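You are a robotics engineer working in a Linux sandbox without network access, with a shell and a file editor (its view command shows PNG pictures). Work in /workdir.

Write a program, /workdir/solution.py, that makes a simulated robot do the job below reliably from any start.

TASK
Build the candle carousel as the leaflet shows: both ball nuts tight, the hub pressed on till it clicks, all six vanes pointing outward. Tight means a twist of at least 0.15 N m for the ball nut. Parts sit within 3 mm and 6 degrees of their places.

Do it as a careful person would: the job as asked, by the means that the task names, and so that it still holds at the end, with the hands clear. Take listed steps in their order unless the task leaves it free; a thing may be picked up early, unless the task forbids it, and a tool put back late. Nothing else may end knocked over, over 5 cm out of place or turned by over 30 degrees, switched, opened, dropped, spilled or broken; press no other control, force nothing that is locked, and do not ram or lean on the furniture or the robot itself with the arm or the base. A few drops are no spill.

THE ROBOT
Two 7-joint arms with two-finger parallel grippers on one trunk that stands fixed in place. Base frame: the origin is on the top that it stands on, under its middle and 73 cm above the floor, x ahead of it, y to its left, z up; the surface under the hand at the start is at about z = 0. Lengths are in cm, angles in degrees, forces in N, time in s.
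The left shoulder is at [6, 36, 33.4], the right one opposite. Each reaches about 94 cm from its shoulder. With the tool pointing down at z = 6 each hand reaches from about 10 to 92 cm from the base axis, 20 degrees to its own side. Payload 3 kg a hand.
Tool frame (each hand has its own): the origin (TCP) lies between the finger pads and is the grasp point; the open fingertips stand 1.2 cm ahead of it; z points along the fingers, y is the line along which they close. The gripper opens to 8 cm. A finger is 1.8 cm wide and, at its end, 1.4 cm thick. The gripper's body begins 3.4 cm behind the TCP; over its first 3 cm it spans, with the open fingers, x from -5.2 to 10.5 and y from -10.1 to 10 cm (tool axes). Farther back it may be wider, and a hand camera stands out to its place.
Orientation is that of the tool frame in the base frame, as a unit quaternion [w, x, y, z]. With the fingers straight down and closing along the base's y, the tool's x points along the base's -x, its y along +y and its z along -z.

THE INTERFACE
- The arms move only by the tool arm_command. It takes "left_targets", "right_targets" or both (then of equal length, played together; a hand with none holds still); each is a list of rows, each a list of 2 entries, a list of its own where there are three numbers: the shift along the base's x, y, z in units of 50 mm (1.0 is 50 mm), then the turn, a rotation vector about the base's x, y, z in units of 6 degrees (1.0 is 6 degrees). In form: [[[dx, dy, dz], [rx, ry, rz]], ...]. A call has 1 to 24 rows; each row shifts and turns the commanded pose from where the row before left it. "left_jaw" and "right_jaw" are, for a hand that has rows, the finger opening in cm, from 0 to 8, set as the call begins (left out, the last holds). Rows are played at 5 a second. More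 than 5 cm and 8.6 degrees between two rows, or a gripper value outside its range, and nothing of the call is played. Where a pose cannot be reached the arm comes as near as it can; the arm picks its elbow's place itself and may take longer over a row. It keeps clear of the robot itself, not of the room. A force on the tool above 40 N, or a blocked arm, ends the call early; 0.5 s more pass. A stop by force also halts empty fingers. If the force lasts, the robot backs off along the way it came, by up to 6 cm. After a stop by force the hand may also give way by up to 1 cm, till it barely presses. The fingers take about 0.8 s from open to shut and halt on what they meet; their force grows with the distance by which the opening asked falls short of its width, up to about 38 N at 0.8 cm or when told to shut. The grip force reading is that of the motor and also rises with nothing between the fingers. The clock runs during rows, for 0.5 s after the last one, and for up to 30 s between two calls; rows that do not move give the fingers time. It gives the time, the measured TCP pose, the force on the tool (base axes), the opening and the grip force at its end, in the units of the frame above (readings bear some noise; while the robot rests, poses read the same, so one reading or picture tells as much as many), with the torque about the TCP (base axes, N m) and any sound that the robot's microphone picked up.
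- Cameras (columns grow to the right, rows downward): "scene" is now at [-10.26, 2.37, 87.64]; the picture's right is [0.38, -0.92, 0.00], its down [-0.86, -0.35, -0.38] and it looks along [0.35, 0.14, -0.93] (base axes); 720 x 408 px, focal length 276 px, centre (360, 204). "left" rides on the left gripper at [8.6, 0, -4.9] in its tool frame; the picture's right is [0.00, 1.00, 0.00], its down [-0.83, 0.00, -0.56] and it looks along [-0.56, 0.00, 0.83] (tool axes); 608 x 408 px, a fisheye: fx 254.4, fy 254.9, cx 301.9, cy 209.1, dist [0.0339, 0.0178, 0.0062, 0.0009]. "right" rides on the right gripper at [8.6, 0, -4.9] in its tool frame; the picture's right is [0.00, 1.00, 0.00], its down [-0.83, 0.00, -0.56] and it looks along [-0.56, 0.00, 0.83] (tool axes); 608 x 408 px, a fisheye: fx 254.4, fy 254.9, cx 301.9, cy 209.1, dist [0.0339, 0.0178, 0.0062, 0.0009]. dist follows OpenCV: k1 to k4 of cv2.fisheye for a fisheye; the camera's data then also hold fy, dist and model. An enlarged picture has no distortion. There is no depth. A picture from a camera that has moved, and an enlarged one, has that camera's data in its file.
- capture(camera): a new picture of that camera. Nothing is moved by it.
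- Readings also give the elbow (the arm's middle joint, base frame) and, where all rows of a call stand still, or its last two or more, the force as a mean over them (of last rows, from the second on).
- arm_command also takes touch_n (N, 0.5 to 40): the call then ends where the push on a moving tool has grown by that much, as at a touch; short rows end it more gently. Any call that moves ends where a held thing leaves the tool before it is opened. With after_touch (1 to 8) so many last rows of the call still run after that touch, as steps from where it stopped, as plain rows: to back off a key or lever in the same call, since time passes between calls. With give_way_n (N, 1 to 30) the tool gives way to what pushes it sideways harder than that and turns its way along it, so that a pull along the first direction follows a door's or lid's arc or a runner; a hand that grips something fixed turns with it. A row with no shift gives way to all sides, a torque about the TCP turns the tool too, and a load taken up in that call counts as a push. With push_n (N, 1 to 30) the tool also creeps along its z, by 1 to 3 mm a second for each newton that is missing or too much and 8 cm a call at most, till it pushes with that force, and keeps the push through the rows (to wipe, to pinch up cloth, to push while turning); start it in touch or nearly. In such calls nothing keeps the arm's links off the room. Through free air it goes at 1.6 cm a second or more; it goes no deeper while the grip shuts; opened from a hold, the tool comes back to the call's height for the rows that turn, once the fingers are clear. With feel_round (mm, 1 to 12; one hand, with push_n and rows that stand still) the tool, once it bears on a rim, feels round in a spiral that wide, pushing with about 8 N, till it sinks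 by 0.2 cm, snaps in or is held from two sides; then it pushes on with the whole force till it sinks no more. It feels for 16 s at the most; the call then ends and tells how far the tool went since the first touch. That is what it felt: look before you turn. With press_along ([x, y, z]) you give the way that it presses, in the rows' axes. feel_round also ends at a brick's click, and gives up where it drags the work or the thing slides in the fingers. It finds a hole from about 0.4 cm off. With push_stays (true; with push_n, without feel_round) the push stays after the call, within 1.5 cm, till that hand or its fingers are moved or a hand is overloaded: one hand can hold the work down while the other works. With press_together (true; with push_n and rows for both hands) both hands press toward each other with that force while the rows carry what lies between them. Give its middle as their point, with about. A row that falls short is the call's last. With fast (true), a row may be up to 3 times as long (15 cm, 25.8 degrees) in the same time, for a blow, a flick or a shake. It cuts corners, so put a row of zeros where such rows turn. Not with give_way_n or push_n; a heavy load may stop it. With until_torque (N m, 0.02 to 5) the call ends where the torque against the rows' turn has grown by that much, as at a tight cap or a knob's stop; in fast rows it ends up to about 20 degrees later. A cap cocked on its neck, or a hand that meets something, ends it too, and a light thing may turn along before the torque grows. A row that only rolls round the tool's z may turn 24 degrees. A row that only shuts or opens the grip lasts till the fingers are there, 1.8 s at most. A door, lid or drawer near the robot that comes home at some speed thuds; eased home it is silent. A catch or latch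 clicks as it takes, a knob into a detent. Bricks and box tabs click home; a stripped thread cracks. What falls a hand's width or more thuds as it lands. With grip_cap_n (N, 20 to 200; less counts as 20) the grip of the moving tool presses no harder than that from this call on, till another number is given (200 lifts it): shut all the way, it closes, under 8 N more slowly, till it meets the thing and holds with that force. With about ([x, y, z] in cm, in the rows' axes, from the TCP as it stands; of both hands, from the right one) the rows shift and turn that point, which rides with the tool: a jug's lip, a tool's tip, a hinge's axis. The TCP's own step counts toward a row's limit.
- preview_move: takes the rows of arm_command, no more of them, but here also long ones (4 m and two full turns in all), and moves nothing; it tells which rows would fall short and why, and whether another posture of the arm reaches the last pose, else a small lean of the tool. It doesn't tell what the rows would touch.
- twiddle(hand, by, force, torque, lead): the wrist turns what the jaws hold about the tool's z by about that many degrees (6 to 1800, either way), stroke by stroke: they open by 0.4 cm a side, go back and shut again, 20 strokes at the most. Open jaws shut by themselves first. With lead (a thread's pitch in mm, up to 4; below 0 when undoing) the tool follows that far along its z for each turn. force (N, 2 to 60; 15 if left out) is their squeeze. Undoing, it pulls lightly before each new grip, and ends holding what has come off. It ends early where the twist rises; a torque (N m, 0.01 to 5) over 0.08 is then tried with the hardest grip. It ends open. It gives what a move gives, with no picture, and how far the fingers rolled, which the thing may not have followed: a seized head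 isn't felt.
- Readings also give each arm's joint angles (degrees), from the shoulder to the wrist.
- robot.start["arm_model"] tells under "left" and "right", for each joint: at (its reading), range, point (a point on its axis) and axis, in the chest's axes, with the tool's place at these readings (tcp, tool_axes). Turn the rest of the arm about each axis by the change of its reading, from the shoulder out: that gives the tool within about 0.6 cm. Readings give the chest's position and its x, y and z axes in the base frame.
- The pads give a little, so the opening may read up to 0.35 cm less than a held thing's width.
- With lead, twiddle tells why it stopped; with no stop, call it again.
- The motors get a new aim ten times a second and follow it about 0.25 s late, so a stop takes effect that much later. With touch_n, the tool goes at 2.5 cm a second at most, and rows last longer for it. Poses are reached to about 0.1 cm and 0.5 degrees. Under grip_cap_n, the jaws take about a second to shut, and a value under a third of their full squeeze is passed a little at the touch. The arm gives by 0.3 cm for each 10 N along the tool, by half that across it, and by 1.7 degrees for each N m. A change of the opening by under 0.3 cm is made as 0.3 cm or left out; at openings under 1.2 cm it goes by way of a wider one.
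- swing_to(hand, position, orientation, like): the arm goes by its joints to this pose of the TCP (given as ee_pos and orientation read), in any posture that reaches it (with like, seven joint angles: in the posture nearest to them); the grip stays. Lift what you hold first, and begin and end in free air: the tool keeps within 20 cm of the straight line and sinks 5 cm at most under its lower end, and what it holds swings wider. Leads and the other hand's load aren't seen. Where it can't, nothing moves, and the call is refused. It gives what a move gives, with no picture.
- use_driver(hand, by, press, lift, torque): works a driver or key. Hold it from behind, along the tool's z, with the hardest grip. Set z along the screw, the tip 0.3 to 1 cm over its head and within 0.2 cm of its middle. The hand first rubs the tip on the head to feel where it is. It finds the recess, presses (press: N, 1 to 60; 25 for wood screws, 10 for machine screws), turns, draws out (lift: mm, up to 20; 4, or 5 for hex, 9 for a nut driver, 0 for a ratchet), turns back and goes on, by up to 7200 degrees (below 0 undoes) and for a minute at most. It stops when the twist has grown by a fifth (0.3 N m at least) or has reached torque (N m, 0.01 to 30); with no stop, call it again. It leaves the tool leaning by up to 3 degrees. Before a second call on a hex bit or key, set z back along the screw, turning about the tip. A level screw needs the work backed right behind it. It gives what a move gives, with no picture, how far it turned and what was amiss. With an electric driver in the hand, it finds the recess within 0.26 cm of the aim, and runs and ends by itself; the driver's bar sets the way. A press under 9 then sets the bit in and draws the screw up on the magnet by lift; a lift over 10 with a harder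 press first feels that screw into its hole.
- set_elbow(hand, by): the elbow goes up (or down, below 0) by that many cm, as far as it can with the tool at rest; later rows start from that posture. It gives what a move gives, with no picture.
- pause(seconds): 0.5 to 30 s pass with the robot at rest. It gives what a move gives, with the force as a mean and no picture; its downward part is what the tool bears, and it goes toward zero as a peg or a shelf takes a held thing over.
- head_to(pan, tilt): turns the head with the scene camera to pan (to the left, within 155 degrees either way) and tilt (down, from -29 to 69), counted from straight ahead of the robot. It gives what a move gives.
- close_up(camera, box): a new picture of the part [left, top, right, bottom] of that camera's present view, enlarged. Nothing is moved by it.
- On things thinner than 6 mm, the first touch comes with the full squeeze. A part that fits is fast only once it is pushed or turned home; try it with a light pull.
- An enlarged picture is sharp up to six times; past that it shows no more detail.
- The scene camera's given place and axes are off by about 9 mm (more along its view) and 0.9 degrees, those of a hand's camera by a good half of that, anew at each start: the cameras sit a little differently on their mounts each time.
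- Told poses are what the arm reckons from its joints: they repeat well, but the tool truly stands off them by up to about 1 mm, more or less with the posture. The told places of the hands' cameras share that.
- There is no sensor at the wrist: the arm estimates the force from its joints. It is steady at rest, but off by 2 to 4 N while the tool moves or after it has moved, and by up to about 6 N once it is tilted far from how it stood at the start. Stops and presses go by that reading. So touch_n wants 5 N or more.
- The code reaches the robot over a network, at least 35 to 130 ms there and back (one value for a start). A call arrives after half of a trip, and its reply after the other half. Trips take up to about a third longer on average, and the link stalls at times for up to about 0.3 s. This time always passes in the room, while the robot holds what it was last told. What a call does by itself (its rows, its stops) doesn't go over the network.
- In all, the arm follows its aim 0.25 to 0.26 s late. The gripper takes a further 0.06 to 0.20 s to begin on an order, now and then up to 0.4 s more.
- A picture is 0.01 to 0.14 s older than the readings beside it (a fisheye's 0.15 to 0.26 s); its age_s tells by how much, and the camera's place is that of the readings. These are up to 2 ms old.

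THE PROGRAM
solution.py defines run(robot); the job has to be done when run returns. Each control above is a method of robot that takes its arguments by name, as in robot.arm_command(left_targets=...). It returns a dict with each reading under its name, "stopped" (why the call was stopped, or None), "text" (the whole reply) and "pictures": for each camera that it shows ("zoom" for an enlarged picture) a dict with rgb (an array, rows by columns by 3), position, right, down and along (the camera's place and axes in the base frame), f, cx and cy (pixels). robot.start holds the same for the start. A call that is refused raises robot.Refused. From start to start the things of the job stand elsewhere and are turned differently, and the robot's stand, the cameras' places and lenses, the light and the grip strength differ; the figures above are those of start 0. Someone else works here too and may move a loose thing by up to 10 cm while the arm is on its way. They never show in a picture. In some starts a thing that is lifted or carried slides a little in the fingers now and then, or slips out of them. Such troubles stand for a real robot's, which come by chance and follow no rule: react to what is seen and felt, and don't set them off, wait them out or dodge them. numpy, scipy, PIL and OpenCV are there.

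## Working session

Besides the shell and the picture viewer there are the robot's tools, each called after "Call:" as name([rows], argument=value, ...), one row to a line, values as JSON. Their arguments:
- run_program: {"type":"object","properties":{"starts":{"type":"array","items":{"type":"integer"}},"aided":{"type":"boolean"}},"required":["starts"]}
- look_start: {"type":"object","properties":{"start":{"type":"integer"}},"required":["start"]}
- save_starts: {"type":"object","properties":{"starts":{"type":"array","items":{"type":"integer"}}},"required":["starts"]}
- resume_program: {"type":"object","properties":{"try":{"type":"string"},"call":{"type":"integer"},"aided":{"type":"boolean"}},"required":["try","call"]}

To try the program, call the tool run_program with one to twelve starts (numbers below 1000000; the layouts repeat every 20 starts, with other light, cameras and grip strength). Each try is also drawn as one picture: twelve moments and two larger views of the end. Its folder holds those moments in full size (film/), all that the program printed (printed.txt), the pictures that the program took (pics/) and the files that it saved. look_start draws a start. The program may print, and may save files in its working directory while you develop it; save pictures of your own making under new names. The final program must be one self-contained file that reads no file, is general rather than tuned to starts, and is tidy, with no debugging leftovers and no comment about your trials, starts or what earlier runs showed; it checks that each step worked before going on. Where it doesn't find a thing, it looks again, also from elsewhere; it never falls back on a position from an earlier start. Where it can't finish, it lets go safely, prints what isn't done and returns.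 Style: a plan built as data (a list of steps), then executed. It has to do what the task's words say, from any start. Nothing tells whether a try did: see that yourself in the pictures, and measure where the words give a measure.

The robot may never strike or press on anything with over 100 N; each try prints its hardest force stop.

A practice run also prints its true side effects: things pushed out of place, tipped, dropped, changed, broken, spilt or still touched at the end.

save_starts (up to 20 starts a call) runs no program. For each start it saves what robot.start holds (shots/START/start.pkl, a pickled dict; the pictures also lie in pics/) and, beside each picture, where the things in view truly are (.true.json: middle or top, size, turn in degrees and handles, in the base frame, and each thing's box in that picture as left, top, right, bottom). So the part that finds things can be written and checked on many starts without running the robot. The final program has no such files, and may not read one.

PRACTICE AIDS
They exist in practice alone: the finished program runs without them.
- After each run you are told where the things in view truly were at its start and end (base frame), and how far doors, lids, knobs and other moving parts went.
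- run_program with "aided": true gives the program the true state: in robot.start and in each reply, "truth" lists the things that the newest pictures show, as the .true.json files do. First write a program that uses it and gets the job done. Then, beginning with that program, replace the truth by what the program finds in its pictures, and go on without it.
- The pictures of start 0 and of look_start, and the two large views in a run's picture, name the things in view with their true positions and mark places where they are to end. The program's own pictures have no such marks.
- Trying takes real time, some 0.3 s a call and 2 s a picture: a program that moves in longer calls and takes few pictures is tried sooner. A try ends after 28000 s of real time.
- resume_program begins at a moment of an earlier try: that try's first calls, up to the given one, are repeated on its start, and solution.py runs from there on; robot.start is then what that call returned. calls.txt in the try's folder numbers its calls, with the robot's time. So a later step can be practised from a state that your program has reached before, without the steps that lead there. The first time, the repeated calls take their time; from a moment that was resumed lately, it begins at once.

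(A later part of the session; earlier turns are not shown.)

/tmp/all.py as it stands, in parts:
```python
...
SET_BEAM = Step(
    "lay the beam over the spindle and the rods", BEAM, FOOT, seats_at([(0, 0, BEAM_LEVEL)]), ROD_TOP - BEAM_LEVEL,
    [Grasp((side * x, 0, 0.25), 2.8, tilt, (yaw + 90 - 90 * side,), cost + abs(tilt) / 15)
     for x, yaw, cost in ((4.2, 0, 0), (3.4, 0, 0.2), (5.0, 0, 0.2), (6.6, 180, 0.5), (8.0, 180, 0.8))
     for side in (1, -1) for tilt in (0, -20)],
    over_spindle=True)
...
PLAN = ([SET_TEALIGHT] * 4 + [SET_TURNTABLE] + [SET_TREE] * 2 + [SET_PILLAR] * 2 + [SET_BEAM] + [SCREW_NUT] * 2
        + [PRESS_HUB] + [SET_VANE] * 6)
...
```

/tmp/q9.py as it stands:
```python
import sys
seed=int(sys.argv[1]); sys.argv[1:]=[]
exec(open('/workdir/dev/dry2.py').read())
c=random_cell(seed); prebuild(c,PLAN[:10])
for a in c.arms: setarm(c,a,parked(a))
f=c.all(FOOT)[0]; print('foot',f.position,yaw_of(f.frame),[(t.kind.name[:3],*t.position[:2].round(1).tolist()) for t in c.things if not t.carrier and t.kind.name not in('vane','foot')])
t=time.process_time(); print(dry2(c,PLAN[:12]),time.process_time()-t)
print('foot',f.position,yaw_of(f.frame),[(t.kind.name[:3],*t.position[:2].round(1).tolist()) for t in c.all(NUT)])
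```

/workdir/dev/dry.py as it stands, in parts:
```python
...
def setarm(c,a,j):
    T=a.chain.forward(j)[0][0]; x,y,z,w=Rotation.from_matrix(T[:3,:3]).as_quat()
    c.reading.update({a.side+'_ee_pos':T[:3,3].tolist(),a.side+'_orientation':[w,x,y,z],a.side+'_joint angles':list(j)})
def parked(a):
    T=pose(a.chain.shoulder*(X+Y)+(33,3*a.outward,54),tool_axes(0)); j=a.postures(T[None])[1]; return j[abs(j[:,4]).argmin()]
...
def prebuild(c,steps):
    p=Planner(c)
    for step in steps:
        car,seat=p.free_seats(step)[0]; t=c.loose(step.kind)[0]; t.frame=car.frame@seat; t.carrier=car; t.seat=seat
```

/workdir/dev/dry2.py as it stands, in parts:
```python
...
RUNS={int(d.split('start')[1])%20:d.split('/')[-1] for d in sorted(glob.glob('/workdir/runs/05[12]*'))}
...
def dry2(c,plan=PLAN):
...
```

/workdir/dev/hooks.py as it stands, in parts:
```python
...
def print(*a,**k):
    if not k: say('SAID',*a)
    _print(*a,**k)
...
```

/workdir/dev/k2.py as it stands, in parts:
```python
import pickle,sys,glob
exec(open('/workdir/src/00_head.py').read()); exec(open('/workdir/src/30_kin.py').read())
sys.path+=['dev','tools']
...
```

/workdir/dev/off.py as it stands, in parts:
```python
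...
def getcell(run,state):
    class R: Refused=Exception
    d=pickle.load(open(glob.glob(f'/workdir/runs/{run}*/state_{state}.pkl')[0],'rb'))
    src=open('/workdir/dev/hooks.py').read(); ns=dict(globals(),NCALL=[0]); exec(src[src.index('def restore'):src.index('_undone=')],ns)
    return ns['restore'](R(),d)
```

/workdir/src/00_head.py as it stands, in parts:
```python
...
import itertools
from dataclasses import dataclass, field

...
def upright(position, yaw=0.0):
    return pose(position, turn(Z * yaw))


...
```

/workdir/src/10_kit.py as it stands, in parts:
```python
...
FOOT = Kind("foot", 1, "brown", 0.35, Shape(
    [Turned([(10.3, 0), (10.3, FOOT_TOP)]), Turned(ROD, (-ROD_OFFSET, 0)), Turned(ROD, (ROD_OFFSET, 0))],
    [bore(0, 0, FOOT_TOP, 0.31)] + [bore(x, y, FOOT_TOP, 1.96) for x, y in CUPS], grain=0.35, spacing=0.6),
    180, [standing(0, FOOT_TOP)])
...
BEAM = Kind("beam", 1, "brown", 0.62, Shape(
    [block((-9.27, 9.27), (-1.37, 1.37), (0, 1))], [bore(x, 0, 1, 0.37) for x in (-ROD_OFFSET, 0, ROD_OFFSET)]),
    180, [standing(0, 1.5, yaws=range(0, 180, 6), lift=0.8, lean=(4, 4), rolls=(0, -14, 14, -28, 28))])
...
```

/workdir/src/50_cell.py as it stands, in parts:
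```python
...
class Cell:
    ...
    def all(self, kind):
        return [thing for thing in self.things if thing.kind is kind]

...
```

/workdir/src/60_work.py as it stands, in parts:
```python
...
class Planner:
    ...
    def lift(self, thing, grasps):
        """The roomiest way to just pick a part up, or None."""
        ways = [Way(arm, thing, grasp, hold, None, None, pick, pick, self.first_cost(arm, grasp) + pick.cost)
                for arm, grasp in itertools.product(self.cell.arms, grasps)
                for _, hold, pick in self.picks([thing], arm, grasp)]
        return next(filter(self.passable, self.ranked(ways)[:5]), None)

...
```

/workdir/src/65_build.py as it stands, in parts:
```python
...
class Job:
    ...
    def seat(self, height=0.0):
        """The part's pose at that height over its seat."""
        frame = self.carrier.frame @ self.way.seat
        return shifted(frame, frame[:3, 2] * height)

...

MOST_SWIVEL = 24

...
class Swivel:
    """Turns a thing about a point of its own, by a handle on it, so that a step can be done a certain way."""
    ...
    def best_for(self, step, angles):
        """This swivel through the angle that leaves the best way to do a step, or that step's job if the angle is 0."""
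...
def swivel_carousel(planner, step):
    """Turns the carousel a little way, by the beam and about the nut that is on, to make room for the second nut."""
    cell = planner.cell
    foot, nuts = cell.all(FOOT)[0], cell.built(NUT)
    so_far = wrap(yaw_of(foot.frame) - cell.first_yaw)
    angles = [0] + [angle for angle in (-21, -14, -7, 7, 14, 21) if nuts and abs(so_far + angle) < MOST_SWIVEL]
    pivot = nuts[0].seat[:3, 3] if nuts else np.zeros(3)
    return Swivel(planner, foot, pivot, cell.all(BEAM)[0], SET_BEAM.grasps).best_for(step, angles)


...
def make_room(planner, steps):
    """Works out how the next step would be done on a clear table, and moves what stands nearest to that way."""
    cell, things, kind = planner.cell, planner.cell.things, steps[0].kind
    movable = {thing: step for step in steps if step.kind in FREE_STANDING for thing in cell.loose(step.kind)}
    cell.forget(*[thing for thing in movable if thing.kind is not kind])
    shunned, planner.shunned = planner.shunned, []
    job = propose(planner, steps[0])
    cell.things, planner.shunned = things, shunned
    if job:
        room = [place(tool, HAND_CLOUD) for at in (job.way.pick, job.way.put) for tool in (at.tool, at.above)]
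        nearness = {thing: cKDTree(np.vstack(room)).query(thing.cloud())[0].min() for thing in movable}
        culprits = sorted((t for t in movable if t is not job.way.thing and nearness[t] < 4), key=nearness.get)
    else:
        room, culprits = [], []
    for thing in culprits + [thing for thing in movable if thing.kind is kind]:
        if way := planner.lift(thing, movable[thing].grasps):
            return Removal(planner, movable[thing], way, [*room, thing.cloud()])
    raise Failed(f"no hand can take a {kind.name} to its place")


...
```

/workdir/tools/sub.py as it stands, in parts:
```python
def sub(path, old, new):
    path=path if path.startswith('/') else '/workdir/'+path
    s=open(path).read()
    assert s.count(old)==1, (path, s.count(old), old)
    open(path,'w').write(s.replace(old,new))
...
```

```bash
cd /workdir; diff -r backup/src_053 src; ps aux | grep -c "dev/"
```

```text
diff -r backup/src_053/40_arm.py src/40_arm.py
6c6
< TRAVEL_ROOM, LEAST_ROOM = 2.2, 0.6
---
> TRAVEL_ROOM, SQUEEZE_ROOM, LEAST_ROOM = 2.2, 1.4, 0.6
281,282c281,283
<     def route(self, space, start, goal, *hand):
<         """Postures that lead from one posture to another along clear straight lines between the joints."""
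---
>     def route(self, space, start, goal, room, *hand):
>         """Postures that lead from one posture to another with that much room, in straight lines between the joints.
>         None if no way is found."""
300c301
<             wanted = np.minimum(TRAVEL_ROOM, (np.minimum(end_gaps, TRAVEL_ROOM) - 0.4 + 0.15 * from_ends).min(1))
---
>             wanted = np.minimum(room, (np.minimum(end_gaps, room) - 0.4 + 0.15 * from_ends).min(1))
319c320
<             nodes += list(joints[self.gaps(space, joints, *hand) > np.clip(end_gaps.min(), 1, TRAVEL_ROOM)])
---
>             nodes += list(joints[self.gaps(space, joints, *hand) > np.clip(end_gaps.min(), 1, room)])
340c341
<         raise Failed("there is no clear way for the arm")
---
>         return None
342,346c343,344
<     def finds_way(self, space, start, goal, *hand):
<         try:
<             return bool(self.route(space, *(self.way_out(space, end, *hand)[1] for end in (start, goal)), *hand))
<         except Failed:
<             return False
---
>     def finds_way(self, space, start, goal, room, *hand):
>         return bool(self.route(space, *(self.way_out(space, end, *hand)[1] for end in (start, goal)), room, *hand))
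380c378,381
<         for via in self.route(space, self.joints, porch):
---
>         vias = self.route(space, self.joints, porch, TRAVEL_ROOM) or self.route(space, self.joints, porch, SQUEEZE_ROOM)
>         if not vias:
>             raise Failed(f"there is no clear way for the {self.side} arm")
>         for via in vias:
diff -r backup/src_053/60_work.py src/60_work.py
33c33
<     With `braces`, the other hand holds the carousel meanwhile, by one of these grasps on the beam.
---
>     With `braces`, the other hand holds the carousel meanwhile; they list its grasps for the first part and the second.
172,175c172,175
<         legs = [([], arm.joints, way.pick.joints, way.grasp.opening, []),
<                 ([way.thing], way.pick.joints, way.put.joints, way.grasp.width, load)]
<         for without, start, goal, *hand in legs:
<             if not arm.finds_way(self.cell.space(arm, without, parked=True), start, goal, *hand):
---
>         legs = [([], arm.joints, way.pick.joints, SQUEEZE_ROOM, way.grasp.opening, []),
>                 ([way.thing], way.pick.joints, way.put.joints, TRAVEL_ROOM, way.grasp.width, load)]
>         for without, start, goal, *needs in legs:
>             if not arm.finds_way(self.cell.space(arm, without, parked=True), start, goal, *needs):
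185c185
<         options = [(grasp, station) for grasp in step.braces for station in stations(
---
>         options = [(grasp, station) for grasp in step.braces[len(self.cell.built(step.kind))] for station in stations(
188,189c188,189
<         for grasp, station in options[:12:3]:
<             if helper.finds_way(self.cell.space(helper), helper.joints, station.joints, grasp.opening, []):
---
>         for room, (grasp, station) in itertools.product((TRAVEL_ROOM, SQUEEZE_ROOM), options[:12:3]):
>             if helper.finds_way(self.cell.space(helper), helper.joints, station.joints, room, grasp.opening, []):
228c228
<             if arm.finds_way(space, arm.joints, station.joints):
---
>             if arm.finds_way(space, arm.joints, station.joints, SQUEEZE_ROOM):
diff -r backup/src_053/70_plan.py src/70_plan.py
8a9,17
> def braces(width, cost):
>     """Grasps from outside on either end of the beam, and on what stands out of it there: a rod or a nut."""
>     grasps = []
>     for (side, yaw), tilt in itertools.product(((1, 180), (-1, 0)), (25, 35, 45, 55)):
>         grasps += [Grasp((side * 8.2, 0, -0.3), 2.74, tilt, (yaw,), abs(tilt - 35) / 30, 1.7),
>                    Grasp((side * ROD_OFFSET, 0, 1.2), width, tilt, tuple(range(yaw - 60, yaw + 61, 15)), cost, 1.7)]
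>     return grasps
> 
> 
41,45c50
<     braces=[Grasp((side * 8.2, 0, -0.3), 2.74, tilt, (90 + 90 * side,), abs(tilt - 35) / 30, 1.7)
<             for side in (1, -1) for tilt in (25, 35, 45, 55)]
<     + [Grasp((side * ROD_OFFSET, 0, 1.2), 0.55, tilt, tuple(90 + 90 * side + np.arange(-60, 61, 15)), 0.5, 1.7)
<        for side in (1, -1) for tilt in (25, 35, 45, 55)],
<     corner=21, detour=swivel_carousel, bearable=0.7)
---
>     braces=[braces(0.55, 0.5), braces(2.4, 2.5)], corner=21, detour=swivel_carousel, bearable=0.7)
4
```

```bash
cd /workdir; grep -ln "until_torque\|twiddle" dev/*.py /tmp/*.py 2>/dev/null; ls runs | tr '\n' ' ' | cut -c1-1500; grep -l -i "ladder" /tmp/*.py runs/*/log.txt runs/*/printed.txt 2>/dev/null | head
```

```text
dev/hooks.py
/tmp/all.py
/tmp/e2.py
/tmp/p13.py
/tmp/x1.py
002_start1 003_start1 004_start1 005_start1 006_start1 007_start1 008_start0 009_start0 010_start0 010_start1 010_start2 011_start1 011_start3 011_start4 011_start5 012_start3 013_start3 014_start3 015_start3 015_start4 016_start3 017_start3 018_start3 019_start4 020_start3 021_start3 022_start3 023_start3 024_start3 025_start3 026_start3 027_start3 028_start3 029_start3 030_start3 031_start3 032_start3 033_start3 034_start3 035_start3 036_start3 037_start3 038_start3 039_start3 040_start3 041_start3 042_start0 043_start0 044_start3 045_start3 046_start20 046_start21 046_start22 046_start24 046_start26 046_start27 046_start28 046_start29 046_start30 046_start31 046_start32 046_start33 047_start34 047_start35 047_start36 047_start37 047_start38 047_start39 047_start41 047_start43 047_start44 047_start45 047_start47 047_start50 048_start38 049_start38 050_start60 050_start62 050_start63 050_start66 050_start67 050_start68 050_start69 050_start71 050_start72 050_start73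 050_start75 050_start78 051_start80 051_start81 051_start83 051_start84 051_start85 051_start88 051_start90 051_start94 051_start96 051_start97 051_start98 051_start99 052_start101 052_start102 052_start103 052_start106 052_start107 052_start108 052_start109 052_start111 052_start112 052_start113 052_start115 052_start118 053_start111 
/tmp/x1.py
runs/049_start38/log.txt
```

```bash
cd /workdir; cat /tmp/x1.py; grep -i -A14 ladder runs/049_start38/log.txt | cut -c1-170 | head -70
```

```text
def screw(self):
    arm, hold = self.arm, TURNING_GRASP.tool(0)
    self.lower(self.seat(), 0.1, 5)
    arm.held = None
    arm.set_jaw(self.way.grasp.opening)
    arm.move_exactly(upright(np.r_[self.seat()[:2, 3], self.thing.position[2]], yaw_of(arm.tool @ inverse(hold))) @ hold)
    grasp = self.brace()
    self.regrip()
    start = arm.tool[:3, 3] + Z * self.turns * PITCH
    lowest = max(self.seat()[2, 3], NUT_LEVEL) + hold[2, 3]
    th=0.16; out=[]
    while self.turns<6.75:
        yaw, stroke = yaw_of(arm.tool), arm.roll_range()[1]
        if self.turns < FREE_TURNS:
            stopped = arm.move(raised(arm.tool, -PITCH)) or arm.roll(stroke)
        else:
            if self.helper.gap > grasp.width + 0.3: self.helper.set_jaw(0)
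            if self.turns<5.5: stopped=arm.roll(min(stroke,(5.51-self.turns)*360))
            else:
                stopped = arm.roll(12, 3, until_torque=th)
                out.append('%d:%.2f%s'%(self.turns*360,th,'S' if stopped else '-')); say('PROBE',arm.side,out[-1],arm.gap)
                th=max(0.04,th+(0.04 if stopped else -0.04))
        gained = (yaw - yaw_of(arm.tool) + 20) % 360 - 20
        self.turns += gained / 360
        height = max(start[2] - self.turns * PITCH + 0.05, lowest)
        self.regrip(np.r_[start[:2], height] if arm.roll_range()[1] < 30 else None)
    say('LADDER',arm.side,' '.join(out))
    for tq in (0.2,0.3,0.45):
        r=self.cell.call('twiddle',hand=arm.side,by=60,force=40,torque=tq,lead=1.0)
        say('TWIDDLE',tq,r['stopped'],r['text'].split('\n')[-4:])
    arm.set_jaw(self.way.grasp.width + RELEASE_PLAY)
    self.release_brace()
    self.cell.locate(self.carrier, [self.cell.other(arm).look()], 1.0)
Job.screw=screw
SCREW_NUT.bearable=9
LADDER right 1983:0.16S 1993:0.20- 2005:0.16- 2017:0.12S 2018:0.16S 2030:0.20- 2042:0.16S 2050:0.20- 2061:0.16- 2074:0.12S 2076:0.16- 2088:0.12- 2100:0.08- 2113:0.04- 212
  #664 twidd r 0 {'by': 60, 'force': 40, 'torque': 0.2, 'lead': 1.0} t 1015.4 [32.86  5.97 15.68] F [ 0.4  0.1 -0.3] g 3.8 t at the wrist rose to the torque asked for  
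TWIDDLE 0.2 the twist at the wrist rose to the torque asked for ['head pan, tilt: [10.1, 63.0]', 'fingers rolled: 1.0', 'strokes: 2', 'stopped: the twist at the wrist ros
  #665 twidd r 0 {'by': 60, 'force': 40, 'torque': 0.3, 'lead': 1.0} t 1031.3 [32.76  5.67 15.41] F [-0.7  1.2  0.6] g 0.0  shut on nothing  
TWIDDLE 0.3 the grip shut on nothing ['head pan, tilt: [10.1, 63.0]', 'fingers rolled: 17.0', 'strokes: 1', 'stopped: the grip shut on nothing']
  #666 twidd r 0 {'by': 60, 'force': 40, 'torque': 0.45, 'lead': 1.0} t 1033.4 [32.76  5.67 15.41] F [-0.7  1.2  0.6] g 0.0  are shut, and hold nothing  
TWIDDLE 0.45 the jaws are shut, and hold nothing ['head pan, tilt: [10.1, 63.0]', 'fingers rolled: 0.0', 'strokes: 0', 'stopped: the jaws are shut, and hold nothing']
  #667 arm_c r 2 {'right_jaw': 3.2} t 1034.7 [32.76  5.67 15.41] F [-0.7  1.1  0.6] g 3.2   
  #668 arm_c l 2 {'left_jaw': 2.1} t 1035.9 [33.76 21.85 15.11] F [ 0.3 -0.1  3.6] g 2.1   
  #669 arm_c l 5  t 1037.5 [33.72 21.83 19.62] F [1.5 0.6 0.1] g 2.1   
  fit foot [7] m 0.47 [32.31 13.81  0.07] d [-1.06  0.02  0.05] [ 0.1  0.3 -1.3] lean 0.39
  #671 arm_c r 2 {'right_jaw': 3.2} t 1038.8 [32.76  5.67 15.41] F [-0.6  1.2  0.6] g 3.2   
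  #672 arm_c r 5  t 1040.3 [32.75  5.62 18.95] F [0.2 0.1 0.4] g 3.2   
  fit ball nut [8] m 0.26 [31.81  5.8  13.59] d [-0.2  -0.26 -0.01] [-0. -0.  0.] lean 0.39
  fit ball nut [8] m 0.34 [31.64  5.93 14.49] d [-0.38 -0.13 -0.01] [ 1.7  0.6 -0. ] lean 1.81
```

```bash
cd /workdir; grep "LADDER" runs/04[89]*/log.txt | cut -c1-900; for r in runs/052_start1{02,07,09,15}; do grep -E "TURNS|STATE 1[012] " $r/log.txt | tr '\n' ' '; echo; done
```

```text
runs/049_start38/log.txt:LADDER right 1983:0.16S 1993:0.20- 2005:0.16- 2017:0.12S 2018:0.16S 2030:0.20- 2042:0.16S 2050:0.20- 2061:0.16- 2074:0.12S 2076:0.16- 2088:0.12- 2100:0.08- 2113:0.04- 2124:0.04- 2137:0.04S 2140:0.08S 2141:0.12- 2152:0.08S 2161:0.12- 2173:0.08- 2185:0.04S 2185:0.08S 2186:0.12S 2187:0.16S 2188:0.20S 2195:0.24S 2202:0.28S 2204:0.32S 2206:0.36S 2211:0.40- 2222:0.36- 2234:0.32S 2246:0.36- 2257:0.32S 2258:0.36- 2270:0.32- 2282:0.28S 2292:0.32S 2303:0.36- 2314:0.32- 2326:0.28- 2338:0.24S 2339:0.28S 2340:0.32S 2341:0.36- 2353:0.32S 2354:0.36- 2367:0.32- 2379:0.28S 2381:0.32S 2382:0.36S 2385:0.40S 2391:0.44S 2393:0.48- 2405:0.44- 2417:0.40- 2429:0.36-
STATE 10 call 441 real 1141 TURNS right 6.12 STATE 11 call 561 real 1650 TURNS left 6.36 STATE 12 call 714 real 2542 
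STATE 10 call 405 real 1051 TURNS right 6.03 STATE 11 call 524 real 1502 TURNS left 6.13 STATE 12 call 668 real 2409 
STATE 10 call 457 real 1117 TURNS right 6.32 STATE 11 call 587 real 1649 TURNS left 6.23 STATE 12 call 715 real 2369 
STATE 10 call 401 real 924 TURNS right 6.05 STATE 11 call 520 real 1371 TURNS left 6.29 STATE 12 call 651 real 2082 
```

```bash
cd /workdir; python3 - <<'E'
import sys; sys.path.insert(0,'tools')
from sub import sub,cut
b='src/65_build.py'
sub(b,'''    angles = [0] + [angle for angle in (-21, -14, -7, 7, 14, 21) if nuts and abs(so_far + angle) < MOST_SWIVEL]
    pivot = nuts[0].seat[:3, 3] if nuts else np.zeros(3)
    return Swivel(planner, foot, pivot, cell.all(BEAM)[0], SET_BEAM.grasps).best_for(step, angles)
''','''    angles = [0] + [angle for angle in (-21, -14, -7, 7, 14, 21) if nuts and abs(so_far + angle) < MOST_SWIVEL - 3]
    swivel = Swivel(planner, foot, nuts[0].seat[:3, 3] if nuts else np.zeros(3), cell.all(BEAM)[0], SET_BEAM.grasps)
    return swivel.best_for(step, angles) or swivel.best_for(step, [-MOST_SWIVEL - so_far] * len(nuts))
''')
sub(b,"MOST_SWIVEL = 24","MOST_SWIVEL = 27")
sub(b,'''        if way := planner.lift(thing, movable[thing].grasps):
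''','''        grasps = movable[thing].grasps
        slanted = [replace(grasps[0], tilt=tilt, cost=-tilt / 10) for tilt in (-15, -30, -45)]
        if way := planner.lift(thing, grasps) or planner.lift(thing, slanted):
''')
sub('src/00_head.py',"from dataclasses import dataclass, field","from dataclasses import dataclass, field, replace")
E
cat > /tmp/q14.py <<'E'
import sys
sys.argv[1:]=[]
exec(open('/workdir/dev/dry2.py').read())
for x,y,yaw in ((28,18,102),(28,18,95)):
    c=getcell(RUNS[8 if y>10 else 15],0); f=c.all(FOOT)[0]; f.frame=upright((x,y,0),yaw); c.first_yaw=yaw; prebuild(c,PLAN[:10])
    for a in c.arms: setarm(c,a,parked(a))
    t=time.process_time(); print(x,y,yaw,dry2(c,PLAN[:12]),round(time.process_time()-t),flush=True)
E
(timeout 500 python3 /tmp/q14.py > /tmp/a1.txt 2>&1 &  timeout 500 python3 /tmp/q9.py 2 > /tmp/a2.txt 2>&1; wait); cat /tmp/a1.txt /tmp/a2.txt
```

```text
28 18 102 baR1/r [fo-27] baL2/b 12
28 18 95 baR1/r [fo-21] baL2/b 13
foot [29.44  6.42  0.  ] -86.80536842841303 [('lea', 52.1, 6.2), ('hub', 49.4, -27.3), ('bal', 16.7, -26.0), ('bal', 20.2, -23.8)]
baR2/r [MOVE bal [ 17. -26.]->[ 31. -21.]] [fo-21] baL0/b 18.941128843
foot [32.26  6.06  0.  ] -107.80536842841302 [('bal', 34.6, 13.5), ('bal', 29.9, -1.4)]
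```

```bash
cd /workdir; export OMP_NUM_THREADS=1 OPENBLAS_NUM_THREADS=1; nohup python3 dev/dry2.py r24 r27 $(seq -f "r%g" 30 2 100) > /tmp/r2.txt 2>&1 &
cd /workdir; export OMP_NUM_THREADS=1 OPENBLAS_NUM_THREADS=1; nohup python3 dev/dry2.py r14 r17 $(seq -f "r%g" 31 2 101) > /tmp/r3.txt 2>&1 &
cd /workdir; cat src/20_vision.py
```

```text
# ---------------------------------------------------------------------------- pictures

SIZE_DOUBT = 0.3


def camera_axes(picture):
    return Rotation.from_matrix(np.column_stack([picture["right"], picture["down"], picture["along"]])).as_matrix()


class View:
    """A picture with its camera. The camera's pose is the told one, put right by its mounting error."""

    def __init__(self, picture, told, mounting, blinds=()):
        self.told, self.camera = told, told @ mounting
        self.focal = np.array([picture["f"], picture.get("fy", picture["f"])])
        self.dist = picture.get("dist")
        self.centre = np.array([picture["cx"], picture["cy"]]) - 0.5
        self.rgb = picture["rgb"]
        self.size = np.array(self.rgb.shape[1::-1])
        self.blinds, self.load = blinds, []
        self.cache = {}

    @property
    def eye(self):
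        return self.camera[:3, 3]

    def project(self, points):
        local = (points - self.eye) @ self.camera[:3, :3]
        if self.dist is None:
            return local[..., :2] / np.maximum(local[..., 2:], 1e-3) * self.focal + self.centre
        off_axis = norm(local[..., :2]) + 1e-9
        angle = np.arctan2(off_axis, local[..., 2])
        bent = angle * np.polyval([*self.dist[::-1], 1], angle ** 2)
        return local[..., :2] * (bent / off_axis)[..., None] * self.focal + self.centre

    def shows(self, points, border=3):
        """Which points lie in the picture and are not behind the hand."""
        pixels = self.project(points)
        seen = ((pixels > border) & (pixels < self.size - 1 - border)).all(-1)
        if self.dist is not None:
            seen &= norm(pixels - self.centre) < 0.46 * self.size[0]
        for middle, half in self.blinds:
            start = place(inverse(middle), self.eye)
            way = place(inverse(middle), points) - start + 1e-9
            near, far = (-half - 0.1 - start) / way, (half + 0.1 - start) / way
            enter, leave = np.minimum(near, far).max(-1), np.maximum(near, far).min(-1)
            seen &= ~((enter < leave) & (enter < 1) & (leave > 0))
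        return seen

    def pixels_per_cm(self, point):
        toward = unit(point - self.eye)
        sideways = unit(np.cross(toward, self.camera[:3, 1]))
        return norm(self.project(point + 0.1 * sideways) - self.project(point)) * 10

    def sample(self, image, pixels):
        flat = pixels.reshape(-1, 2).astype(np.float32)
        padded = np.zeros((-(-len(flat) // 1000) * 1000, 2), np.float32)
        padded[:len(flat)] = flat
        values = cv2.remap(image, padded.reshape(-1, 1000, 2), None, cv2.INTER_LINEAR,
                           borderMode=cv2.BORDER_REPLICATE)
        return values.reshape(-1, *image.shape[2:])[:len(flat)].reshape(*pixels.shape[:-1], *image.shape[2:])

    def tones(self, blur):
        """Brightness and two colour differences, weighted so that colour edges stand out from shadows."""
        if blur not in self.cache:
            mix = np.array([[0.33, 0.34, 0.33], [1.2, -1.2, 0], [0.6, 0.6, -1.2]], np.float32)
            self.cache = {blur: cv2.GaussianBlur(self.rgb.astype(np.float32) @ mix.T, (0, 0), blur)}
        return self.cache[blur]


def outline(view, shape, frame, others=()):
    """The edges of a shape that show in the view, as points and directions in the shape's frame."""
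    rows = shape.edges
    toward = place(inverse(frame), view.eye) - rows[:, :3]
    one, other = (np.sum(rows[:, k:k + 3] * toward, 1) > 0 for k in (6, 9))
    chosen = (one != other) | (one & (rows[:, 12] > 0))
    points, tangents, toward = rows[chosen, :3], rows[chosen, 3:6], toward[chosen]
    world = place(frame, points)
    steps = np.minimum(np.r_[0.2:3:0.2, 3:28:0.5], norm(toward)[:, None])
    rays = points[:, None] + unit(toward)[:, None] * steps[..., None]
    hidden = shape.holds(rays).any(1) | (world[:, 2] < -0.5) | ~view.shows(world)
    for thing in [*others, *view.load]:
        hidden |= thing.kind.shape.holds(place(inverse(thing.frame) @ frame, rays)).any(1)
    return points[~hidden], tangents[~hidden]


def edge_normals(view, points, tangents):
    pixels = view.project(points)
    along = unit(view.project(points + 0.01 * tangents) - pixels)
    return pixels, along, along[..., ::-1] * (1, -1)


def contrast(step, level):
    """How clearly a step between two tones is an edge, from 0 to 1."""
    strength = norm(step) / (1.5 + 0.03 * level)
    return strength ** 2 / (strength ** 2 + 1.5)


def nearest_edges(view, points, tangents, reach):
    """Where the picture has an edge across each point, within reach pixels; its normal and weight."""
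    pixels, along, normals = edge_normals(view, points, tangents)
    steps = np.arange(-reach - 1, reach + 1.01, 0.5)
    strip = pixels[:, None] + steps[:, None] * normals[:, None]
    tones = np.mean([view.sample(view.tones(0.8), strip + k * along[:, None]) for k in (-1.5, 0, 1.5)], 0)
    change, steps = tones[:, 2:] - tones[:, :-2], steps[1:-1]
    slope = norm(change)
    peaks = (slope[:, 1:-1] >= slope[:, 2:]) & (slope[:, 1:-1] >= slope[:, :-2])
    merit = peaks * slope[:, 1:-1] * np.exp(-(steps[1:-1] / reach) ** 2)
    rows, best = np.arange(len(points)), merit.argmax(1) + 1
    before, at, after = (slope[rows, best + k] for k in (-1, 0, 1))
    offset = steps[best] + np.clip(0.25 * (before - after) / np.minimum(before - 2 * at + after, -1e-6), -0.5, 0.5)
    weights = contrast(change[rows, best], tones[rows, best + 1, 0]) * (merit.max(1) > 0)
    return pixels + offset[:, None] * normals, normals, weights


def edge_score(view, points, tangents, blur):
    """How well the picture's edges follow each of many sets of points, from 0 to 1."""
    pixels, along, normals = edge_normals(view, points, tangents)
    tones = view.tones(blur)
    a, b, c, d = (view.sample(tones, pixels + blur * way) for way in (normals, -normals, along, -along))
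    across, lengthwise = norm(a - b) ** 2, norm(c - d) ** 2
    alignment = np.maximum(across - lengthwise, 0) / (across + lengthwise + 1e-6)
    return (contrast((a - b) / 2, a[..., 0]) * alignment).mean(-1)


@dataclass
class Freedom:
    """How a pose may differ from the one expected: shifts and turns about a pivot, with their likely sizes."""
    pivot: np.ndarray
    spread: np.ndarray
    search: np.ndarray

    def apply(self, change, frame):
        return self.pivot @ pose(change[:3], turn(change[3:])) @ inverse(self.pivot) @ frame


def resting(frame, search, swing=0.0, lift=0.1, lean=0.2):
    """The freedom of a thing that stands about there. The lean may be given about its x and y apart."""
    return Freedom(upright(frame[:3, 3], yaw_of(frame)), np.r_[search, search, lift, lean * np.ones(2), swing],
                   np.array([search, search, lift * (lift > 0.3), 0, 0, swing]))


@dataclass
class Sighting:
    frame: np.ndarray
    match: float

    def sure(self, thing):
        """The pose, if the pictures bear it out."""
        if self.match < 0.3:
            raise Failed(f"the {thing.kind.name} is not where it was")
        return self.frame


def coarse_search(view, shape, frame, freedom, others):
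    """The change of pose, out of a grid within the freedom's search range, that best meets the edges."""
    points, tangents = outline(view, shape, frame, others)
    if len(points) < 12:
        return np.zeros(6)
    every = -(-len(points) // 140)
    local = inverse(freedom.pivot) @ frame
    points, tangents = place(local, points[::every]), tangents[::every] @ local[:3, :3].T
    scale = view.pixels_per_cm(place(freedom.pivot, points.mean(0)))
    lever = np.r_[1, 1, 1, [np.radians(norm(np.cross(axis, points)).mean()) for axis in (X, Y, Z)]]
    spans = freedom.search * lever * scale
    step = 1.5
    while np.prod(2 * np.ceil(spans / step) + 1) > 2500:
        step *= 1.15
    centres = [np.zeros(6)]
    while True:
        ticks = [np.arange(-n, n + 1) * step / scale / arm for n, arm in zip(np.ceil(spans / step), lever)]
        changes = np.vstack([centre + np.array(list(itertools.product(*ticks))) for centre in centres])
        axes = freedom.pivot[:3, :3] @ turn(changes[:, 3:])
        moved = points @ axes.transpose(0, 2, 1) + place(freedom.pivot, changes[:, :3])[:, None]
        scores = edge_score(view, moved, tangents @ axes.transpose(0, 2, 1), round(max(1.0, 0.6 * step) * 2) / 2)
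        scores -= 0.02 * np.sum((changes / np.maximum(freedom.search, 1e-6)) ** 2, 1)
        if step <= 1.5:
            return changes[scores.argmax()]
        centres = changes[np.argsort(-scores)[:6]]
        spans, step = np.minimum(spans, step / 2), step / 2


def fit(views, shape, frame, freedom, others=()):
    """The pose near the expected one in which the shape's edges meet those of the pictures."""
    values = np.r_[coarse_search(views[0], shape, frame, freedom, others), 0.0]
    match = 0.0
    for reach in (5, 4, 3, 2.5, 2):
        now, found = freedom.apply(values[:6], frame), []
        for view in views:
            points, tangents = outline(view, shape, now, others)
            if len(points) >= 12:
                found.append((view, points, *nearest_edges(view, place(now, points), tangents @ now[:3, :3].T, reach)))
        if not found:
            return Sighting(frame, 0.0)
        middle = found[0][1].mean(0)

        def misses(trial):
            """The last value lets the thing look a little larger or smaller than it is known to be."""
            moved = freedom.apply(trial[:6], frame)
            return np.concatenate([
                np.sum((view.project(place(moved, points + (points - middle) * trial[6] / 100)) - pixels) * normals, 1)
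                for view, points, pixels, normals, _ in found])

        weights = np.concatenate([item[-1] for item in found])
        values = settle(misses, values, weights, np.r_[freedom.spread, SIZE_DOUBT], reach / 4)
        match = np.mean(weights * (abs(misses(values)) < 1.2))
    return Sighting(freedom.apply(values[:6], frame), match)


def plainest(sightings):
    """The first of the sightings that is about as good as the best."""
    sightings = list(sightings)
    return next(one for one in sightings if one.match > max(other.match for other in sightings) - 0.06)


def settle(misses, values, weights, spread, tolerance):
    """Robust least squares for values that are expected near zero; those with no spread stay zero."""
    values, free = values.copy(), np.flatnonzero(spread)
    miss = misses(values)
    slopes = np.column_stack([(misses(values + 1e-3 * np.eye(len(values))[k]) - miss) / 1e-3 for k in free])
    step = np.zeros(len(free))
    for _ in range(6):
        trust = weights / (1 + ((miss + slopes @ step) / tolerance) ** 2) * 25 / len(miss) / 0.4 ** 2
        stiffness = slopes.T @ (slopes * trust[:, None]) + np.diag(spread[free] ** -2.0)
        step = -np.linalg.solve(stiffness, slopes.T @ (trust * miss) + values[free] / spread[free] ** 2)
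    values[free] += step
    return values
```

```bash
cd /workdir; cat src/25_find.py src/27_cal.py
```

```text
# ---------------------------------------------------------------------------- finding things

GRAIN, STAND_HEIGHT = 0.25, 1.4
TABLE = np.stack(np.meshgrid(np.arange(0, 70, GRAIN), np.arange(-54, 64, GRAIN), [0.0], indexing="ij"), -1)[:, :, 0]

# Each colour, relative to the table's grey: its hue, the hue's tolerance, its least and its most strength.
COLOURS = {"brown": (47, 9, 0.36, 2), "pale": (66, 14, 0.2, 0.4), "tan": (59, 7, 0.42, 2), "red": (0, 25, 0.22, 9),
           "green": (130, 35, 0.25, 9), "paper": (50, 40, 0.05, 9)}


def ramp(value, low, high):
    return np.clip((value - low) / (high - low), 0, 1)


def tints(view):
    """Log brightness, and the logs of red over green and green over blue."""
    logs = np.log(cv2.GaussianBlur(view.rgb.astype(np.float32), (0, 0), 0.7) + 8)
    return logs @ np.array([[1 / 3, 1 / 3, 1 / 3], [1, -1, 0], [0, 1, -1]], np.float32).T


def table_grey(view):
    spots = TABLE[50:200:4, 70:400:4].reshape(-1, 3)
    pixels = view.project(spots[view.shows(spots)])
    return np.median(view.sample(tints(view), pixels)[view.sample(view.rgb, pixels).max(1) < 235], 0)[1:]


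def likeness(view, colour):
    """How much each pixel is of that colour, from 0 to 1. White counts by how it outshines its surroundings."""
    tint = tints(view)
    a, b = np.moveaxis(tint[..., 1:] - view.grey, -1, 0).astype(np.float32)
    strength = np.hypot(a, b)
    if colour == "white":
        surroundings = cv2.medianBlur((tint[..., 0] * 40).astype(np.uint8), 101) / np.float32(40)
        headroom = np.clip(0.8 * (np.log(np.float32(263)) - surroundings), 0.1, 0.3)
        return ramp((tint[..., 0] - surroundings) / headroom, 0.17, 1) * ramp(strength, 0.26, 0.16)
    hue, tolerance, least, most = COLOURS[colour]
    off_hue = abs(wrap(np.degrees(np.arctan2(b, a)) - hue))
    return (ramp(strength, 0.6 * least, 1.1 * least) * ramp(strength, 1.2 * most, 0.95 * most)
            * ramp(off_hue, 1.6 * tolerance, 0.8 * tolerance))


def usable(view, screens):
    """The pixels of a wide view that show the table's things: not the rim, a screen or a glaring patch."""
    mask = np.zeros(view.rgb.shape[:2], np.uint8)
    cv2.circle(mask, tuple(int(v) for v in view.centre), int(0.46 * view.size[0]), 1, -1)
    for middle, half in [*view.blinds, *screens]:
        ticks = [np.linspace(-size, size, 2 + int(size / 2)) for size in half + 0.2]
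        grid = view.project(place(middle, np.stack(np.meshgrid(*ticks, indexing="ij"), -1))).astype(np.int32)
        for i, j, k in np.ndindex(*np.subtract(grid.shape[:3], 1)):
            corners = grid[i:i + 2, j:j + 2, k:k + 2].reshape(-1, 2)
            if abs(corners - view.centre).max() < view.size[0]:
                cv2.fillConvexPoly(mask, cv2.convexHull(corners), 0)
    mask[[0, -1]] = 0
    return mask * ramp(cv2.medianBlur(view.rgb[..., 1].copy(), 101).astype(np.float32), 250, 190)


class Survey:
    """Wide views of the table, laid flat over each other."""

    def __init__(self, views, screens):
        self.views, self.maps = views, {}
        self.masks = [usable(view, screens) for view in views]
        for view in views:
            view.grey = table_grey(view)

    def weight(self, view, mask, spots):
        toward = view.eye - spots
        return view.sample(mask, view.project(spots)) * (toward[..., 2] / norm(toward) ** 2 * 40) ** 2

    def best_views(self, point, count=3):
        weights = [self.weight(view, mask, point[None])[0] for view, mask in zip(self.views, self.masks)]
        return [self.views[k] for k in np.argsort(weights)[::-1][:count] if weights[k] > 0.2 * max(weights)]

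    def flat(self, colour, height):
        """How much the table's grid, raised to that height, shows that colour."""
        if colour not in self.maps:
            self.maps[colour] = [likeness(view, colour) for view in self.views]
        spots, total, weight = TABLE + Z * height, 0, 0.01
        for view, mask, image in zip(self.views, self.masks, self.maps[colour]):
            share = self.weight(view, mask, spots)
            total, weight = total + share * view.sample(image, view.project(spots)), weight + share
        return (total / weight).astype(np.float32)

    def candidates(self, kind, stance, count):
        """Poses at which the table shows a patch like the part in that stance, the likeliest first."""
        flat = np.mean([self.flat(kind.colour, height) for height in stance.faces], 0)
        scores = [cv2.filter2D(flat, -1, footprint(kind.shape, upright((0, 0, 0), yaw) @ stance.frame),
                               borderType=cv2.BORDER_CONSTANT) for yaw in stance.yaws]
        best, which = np.max(scores, 0), np.argmax(scores, 0)
        peaks = np.argwhere((best == cv2.dilate(best, np.ones((11, 11)))) & (best > 0.12))
        peaks = sorted(map(tuple, peaks), key=lambda peak: -best[peak])[:count]
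        return [(best[peak], upright(TABLE[peak], stance.yaws[which[peak]]) @ stance.frame) for peak in peaks]

    def rated(self, kind, count, known):
        """What may be things of a kind, apart from the known ones, as (merit, thing); the likeliest first."""
        rated = []
        for stance in kind.stances:
            for score, frame in self.candidates(kind, stance, count + 5):
                views = self.best_views(place(frame, kind.shape.cloud.mean(0)))
                if views and not any(overlap(Thing(kind, frame), thing) for thing in known):
                    swing = 5 if len(stance.yaws) > 1 else kind.repeat / 2
                    freedom = resting(frame, 0.6, swing, stance.lift, stance.lean)
                    sighting = fit(views, kind.shape, frame, freedom, known)
                    rated.append((score * sighting.match, Thing(kind, sighting.frame)))
        return sorted(rated, key=lambda item: -item[0])

    def find(self, kind, count, known, least=0.45):
        """Up to so many new things of a kind that show at least that share of their usual merit."""
        found = []
        for merit, thing in self.rated(kind, count, known):
            if merit > least * kind.merit and len(found) < count and not any(overlap(thing, other) for other in found):
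                found.append(thing)
        return found

    def stands(self, apart_from):
        """Points on the tops of the low wooden racks and holders."""
        wooden = (self.flat("tan", STAND_HEIGHT) > 0.55).astype(np.uint8)
        patches = cv2.morphologyEx(wooden, cv2.MORPH_OPEN, np.ones((3, 3)))
        points = TABLE[::2, ::2][patches[::2, ::2] > 0] + Z * STAND_HEIGHT
        for thing in apart_from:
            points = points[cKDTree(thing.cloud()[:, :2]).query(points[:, :2])[0] > 0.6]
        return points


def footprint(shape, frame):
    """A filter for the table's grid: the mean within a shape seen from above, less that in a ring round it."""
    reach = int(norm(place(frame, shape.cloud)[:, :2]).max() / GRAIN) + 6
    inside = np.zeros((2 * reach + 1, 2 * reach + 1), np.uint8)
    for solid in shape.solids:
        cells = place(frame @ solid.frame, solid.surface(1.0))[:, 1::-1] / GRAIN + reach
        cv2.fillConvexPoly(inside, cv2.convexHull(np.round(cells).astype(np.int32)), 1)
    depth, distance = (cv2.distanceTransform(mask, cv2.DIST_L2, 3) for mask in (inside, 1 - inside))
    within, ring = (depth > 1.2) & (depth < 10), (distance > 0.5) & (distance < 3.5)
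    return (within / within.sum() - ring / ring.sum()).astype(np.float32)


def overlap(one, other):
    """Whether the middle of one thing lies in the other, as seen from above."""
    def covers(a, b):
        return norm(a.cloud()[:, :2] - b.cloud()[:, :2].mean(0)).min() < 0.8
    return covers(one, other) or covers(other, one)


def mounting_error(views, foot):
    """How a hand camera sits off its told place, and the foot's pose, from views of the foot all round."""
    for search, lift, lean in ((2.0, 1.0, 0.6), (0.3, 0.3, 0.3)):
        seen = []
        for view in views:
            sighting = fit([view], FOOT.shape, foot, resting(foot, search, 2 * search, lift, lean))
            if sighting.match > 0.3:
                points = outline(view, FOOT.shape, sighting.frame)[0]
                seen.append((view, points, view.project(place(sighting.frame, points))))
        if len(seen) < 3:
            raise Failed("the foot did not show clearly enough to check the camera")
        freedom = resting(foot, 2.0, 5.0, 0.15, 0.1)

        def misses(values):
            frame = freedom.apply(values[6:], foot)
            for view in views:
                view.camera = view.told @ pose(values[:3], turn(values[3:6]))
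            return np.vstack([view.project(place(frame, points)) - pixels for view, points, pixels in seen]).ravel()

        values = np.zeros(12)
        for tolerance in (50, 10, 3):
            values = settle(misses, values, 1.0, np.r_[0.5, 0.5, 1, 0.6, 0.6, 0.6, freedom.spread], tolerance)
        misses(values)
        foot = freedom.apply(values[6:], foot)
    return pose(values[:3], turn(values[3:6])), foot
```

```bash
cd /workdir; grep -h "TROUBLE" runs/04[6-9]*/log.txt runs/05*/log.txt | sed 's/[0-9.]\+/N/g' | sort | uniq -c | sort -rn; for f in $(grep -l "slipped" runs/*/log.txt); do echo == $f; grep -m1 -B5 "SAID.*slipped\|TROUBLE.*slipped" $f | cut -c1-150; done
```

```text
     21 TROUBLE the hub is not where it was
     15 TROUBLE the right arm can't get there
     13 TROUBLE the beam sits askew in the fingers
     12 TROUBLE the turntable is not where it was
     11 TROUBLE the ball nut met something over its seat
      8 TROUBLE the tealight is not where it was
      8 TROUBLE the right arm refuses to swing there
      6 TROUBLE the hand met something
      5 TROUBLE the pillar stopped N cm short of its seat
      5 TROUBLE the left arm strays from its way
      5 TROUBLE the foot is not where it was
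      4 TROUBLE the left hand met something
      4 TROUBLE the beam has slid in the fingers
      3 TROUBLE the vane stopped N cm short of its seat
      3 TROUBLE the tree does not sit in the fingers as it should
      3 TROUBLE the beam has not stayed in its seat
      3 TROUBLE the ball nut has slid in the fingers
      3     say('TROUBLE',f); NREC[N]+=N; save_state(sNcell,'r%d'%NREC[N]); return _recover(s,f)
      2 TROUBLE the vane sits askew in the fingers
      2 TROUBLE the vane is not where it was
      2 TROUBLE the vane has slid in the fingers
      2 TROUBLE the other hand can't get hold of the beam
      2 TROUBLE the hub sits askew in the fingers
      2 TROUBLE the hub has slipped out of the fingers
      2 TROUBLE the fingers missed the turntable
      2 TROUBLE the beam stopped N cm short of its seat
      2 TROUBLE the ball nut sits askew in the fingers
      2 TROUBLE the ball nut is not where it was
      1 TROUBLE there is no clear way for the arm
      1 TROUBLE the vane did not come up
      1 TROUBLE the turntable has slipped out of the fingers
      1 TROUBLE the tree has slipped out of the fingers
      1 TROUBLE the tree has not stayed in its seat
      1 TROUBLE the right arm was stopped (right hand): the held thing left the tool; the commanded pose is now the measured one
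      1 TROUBLE the right arm strays from its way
      1 TROUBLE the rack slot is not where it was
      1 TROUBLE the hand met something on its way to the ball nut
      1 TROUBLE the fingers lost the ball nut
      1 TROUBLE the beam is not where it was
      1 TROUBLE the beam does not sit in the fingers as it should
      1 TROUBLE the ball nut has not stayed in its seat
      1 TROUBLE the arm fell short
== runs/051_start84/log.txt
  #270 arm_c r 3  t 391.2 [ 39.11 -28.22   3.02] F [0.7 0.5 1.3] g 3.88   
  #271 arm_c r 3  t 392.4 [ 39.12 -28.23   3.02] F [1.1 0.7 1. ] g 3.88   
  #272 arm_c r 3  t 393.6 [ 39.17 -28.22   3.02] F [0.3 0.  0.6] g 3.88   
  #273 arm_c r 2 {'right_jaw': 0.0} t 395.0 [ 39.17 -28.23   3.01] F [0.3 0.  0.6] g 2.38   
  #274 arm_c r 8  t 396.7 [ 39.3  -28.14   7.11] F [ 0.7  0.2 -0.2] g 0.0 in row 6 (right hand): the held thing left the tool; the commanded pose   
SAID the tree has slipped out of the fingers; trying again
== runs/051_start88/log.txt
  #701 arm_c l 7  t 1059.4 [ 56.26 -12.57   6.8 ] F [0.5 0.4 0. ] g 5.71   
  fit hub [110] m 0.67 [ 56.3  -12.63   5.23] d [-0.   -0.02  0.01] [-0.  -0.1  0.1] lean 0.21
  fit hub [110] m 0.66 [ 56.31 -12.64   5.24] d [ 0.01 -0.03  0.02] [-0.1 -0.1  0. ] lean 0.24
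  #703 swing l 0  t 1061.3 [ 56.31 -12.57  19.84] F [0.8 0.5 0. ] g 5.67   
  #704 swing l 0  t 1062.6 [54.86 -7.27 22.35] F [0.8 2.3 3.4] g 0.88 (left hand): the held thing left the tool; the commanded pose is now the ['heard
SAID the hub has slipped out of the fingers; trying again
== runs/052_start109/log.txt
  #203 arm_c l 3  t 319.3 [ 42.65 -13.04  16.55] F [-0.4  0.1  1.8] g 3.0   
  #204 arm_c l 3  t 320.6 [ 42.6  -12.98  16.58] F [ 0.5 -1.5  0.7] g 3.0   
  #205 arm_c l 3  t 321.8 [ 42.6  -12.98  16.57] F [ 0.6 -1.5  0.7] g 3.0   
  #206 arm_c l 2 {'left_jaw': 0.0} t 323.2 [ 42.55 -13.02  16.58] F [ 0.  -1.3  0. ] g 0.56   
  #207 arm_c l 6  t 324.7 [ 42.53 -13.    20.87] F [-0.1 -0.4 -0.5] g 0.0 in row 6 (left hand): the held thing left the tool; the commanded pose i  
SAID the turntable has slipped out of the fingers; trying again
== runs/053_start111/log.txt
  fit hub [61, 60] m 0.76 [ 51.95 -33.08   0.02] d [ 0.04 -0.01 -0.05] [ 0. -0. -0.] lean 0.02
  #767 arm_c r 3  t 1421.7 [ 51.91 -33.07   1.55] F [ 1.3 -1.3 -0.3] g 7.06   
  #768 arm_c r 3  t 1422.9 [ 51.91 -33.07   1.55] F [ 1.1 -0.9  0.1] g 7.06   
  #769 arm_c r 2 {'right_jaw': 0.0} t 1424.2 [ 51.91 -33.08   1.55] F [ 1.3 -1.5  0.2] g 5.71   
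  #770 arm_c r 7  t 1425.8 [ 51.91 -33.09   6.29] F [ 0.8 -1.4 -1.6] g 2.57 in row 6 (right hand): the held thing left the tool; the commanded pose   
SAID the hub has slipped out of the fingers; trying again
```

```bash
sleep 420; cd /workdir; cat /tmp/r2.txt /tmp/r3.txt | wc -l; grep -hE "FAIL|NOBRACE|MOVE|Error|Trace" /tmp/r2.txt /tmp/r3.txt | cut -c1-330; grep -c NUT /tmp/r2.txt /tmp/r3.txt
```

```text
7
r32 teL0 teL1 teL1 teL1 tuL0 trL2 trR2 piL1 piL1 beL1 baR2/r FAIL(no hand can take a ball nut to its place) huR3 vaR3 vaL5 vaR1 vaR2 vaL3 vaL3 cpu 34
r14 teL1 teL1 teL3 [MOVE pil [ 31. -10.]->[ 25. -12.]] [MOVE pil [20. -6.]->[43. 12.]] teL2 tuL0 [MOVE pil [43. 12.]->[31. -9.]] trR2 [tu180] trR2 piR1 piR2 beL1 baR2/r [fo-21] baL0/NUT huL0 vaR4 vaL4 vaR1 vaR3 vaL3 vaL3 cpu 353
r17 teL0 teL1 teR2 teR2 tuR0 trR2 trR3 piR1 piR1 beL3 baR2/r [fo-21] baL1/NOBRACE huR1 vaR1 vaL1 vaL3 vaL3 vaL4 [shunt]L4 vaL4 cpu 82
/tmp/r2.txt:0
/tmp/r3.txt:1
```

```bash
cd /workdir; export OMP_NUM_THREADS=1 OPENBLAS_NUM_THREADS=1; timeout 300 python3 /tmp/q9.py 32; uptime
```

```text
foot [31.72  5.2   0.  ] 82.44804163667675 [('lea', 51.4, 5.1), ('hub', 59.9, -20.4), ('bal', 18.4, -31.1), ('bal', 29.5, -26.3)]
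baR2/r FAIL(no hand can take a ball nut to its place) 5.714541834
foot [31.72  5.2   0.  ] 82.44804163667675 [('bal', 32.7, 12.9), ('bal', 30.7, -2.5)]
 01:44:17 up 17:07,  0 users,  load average: 2.21, 1.84, 1.31
```

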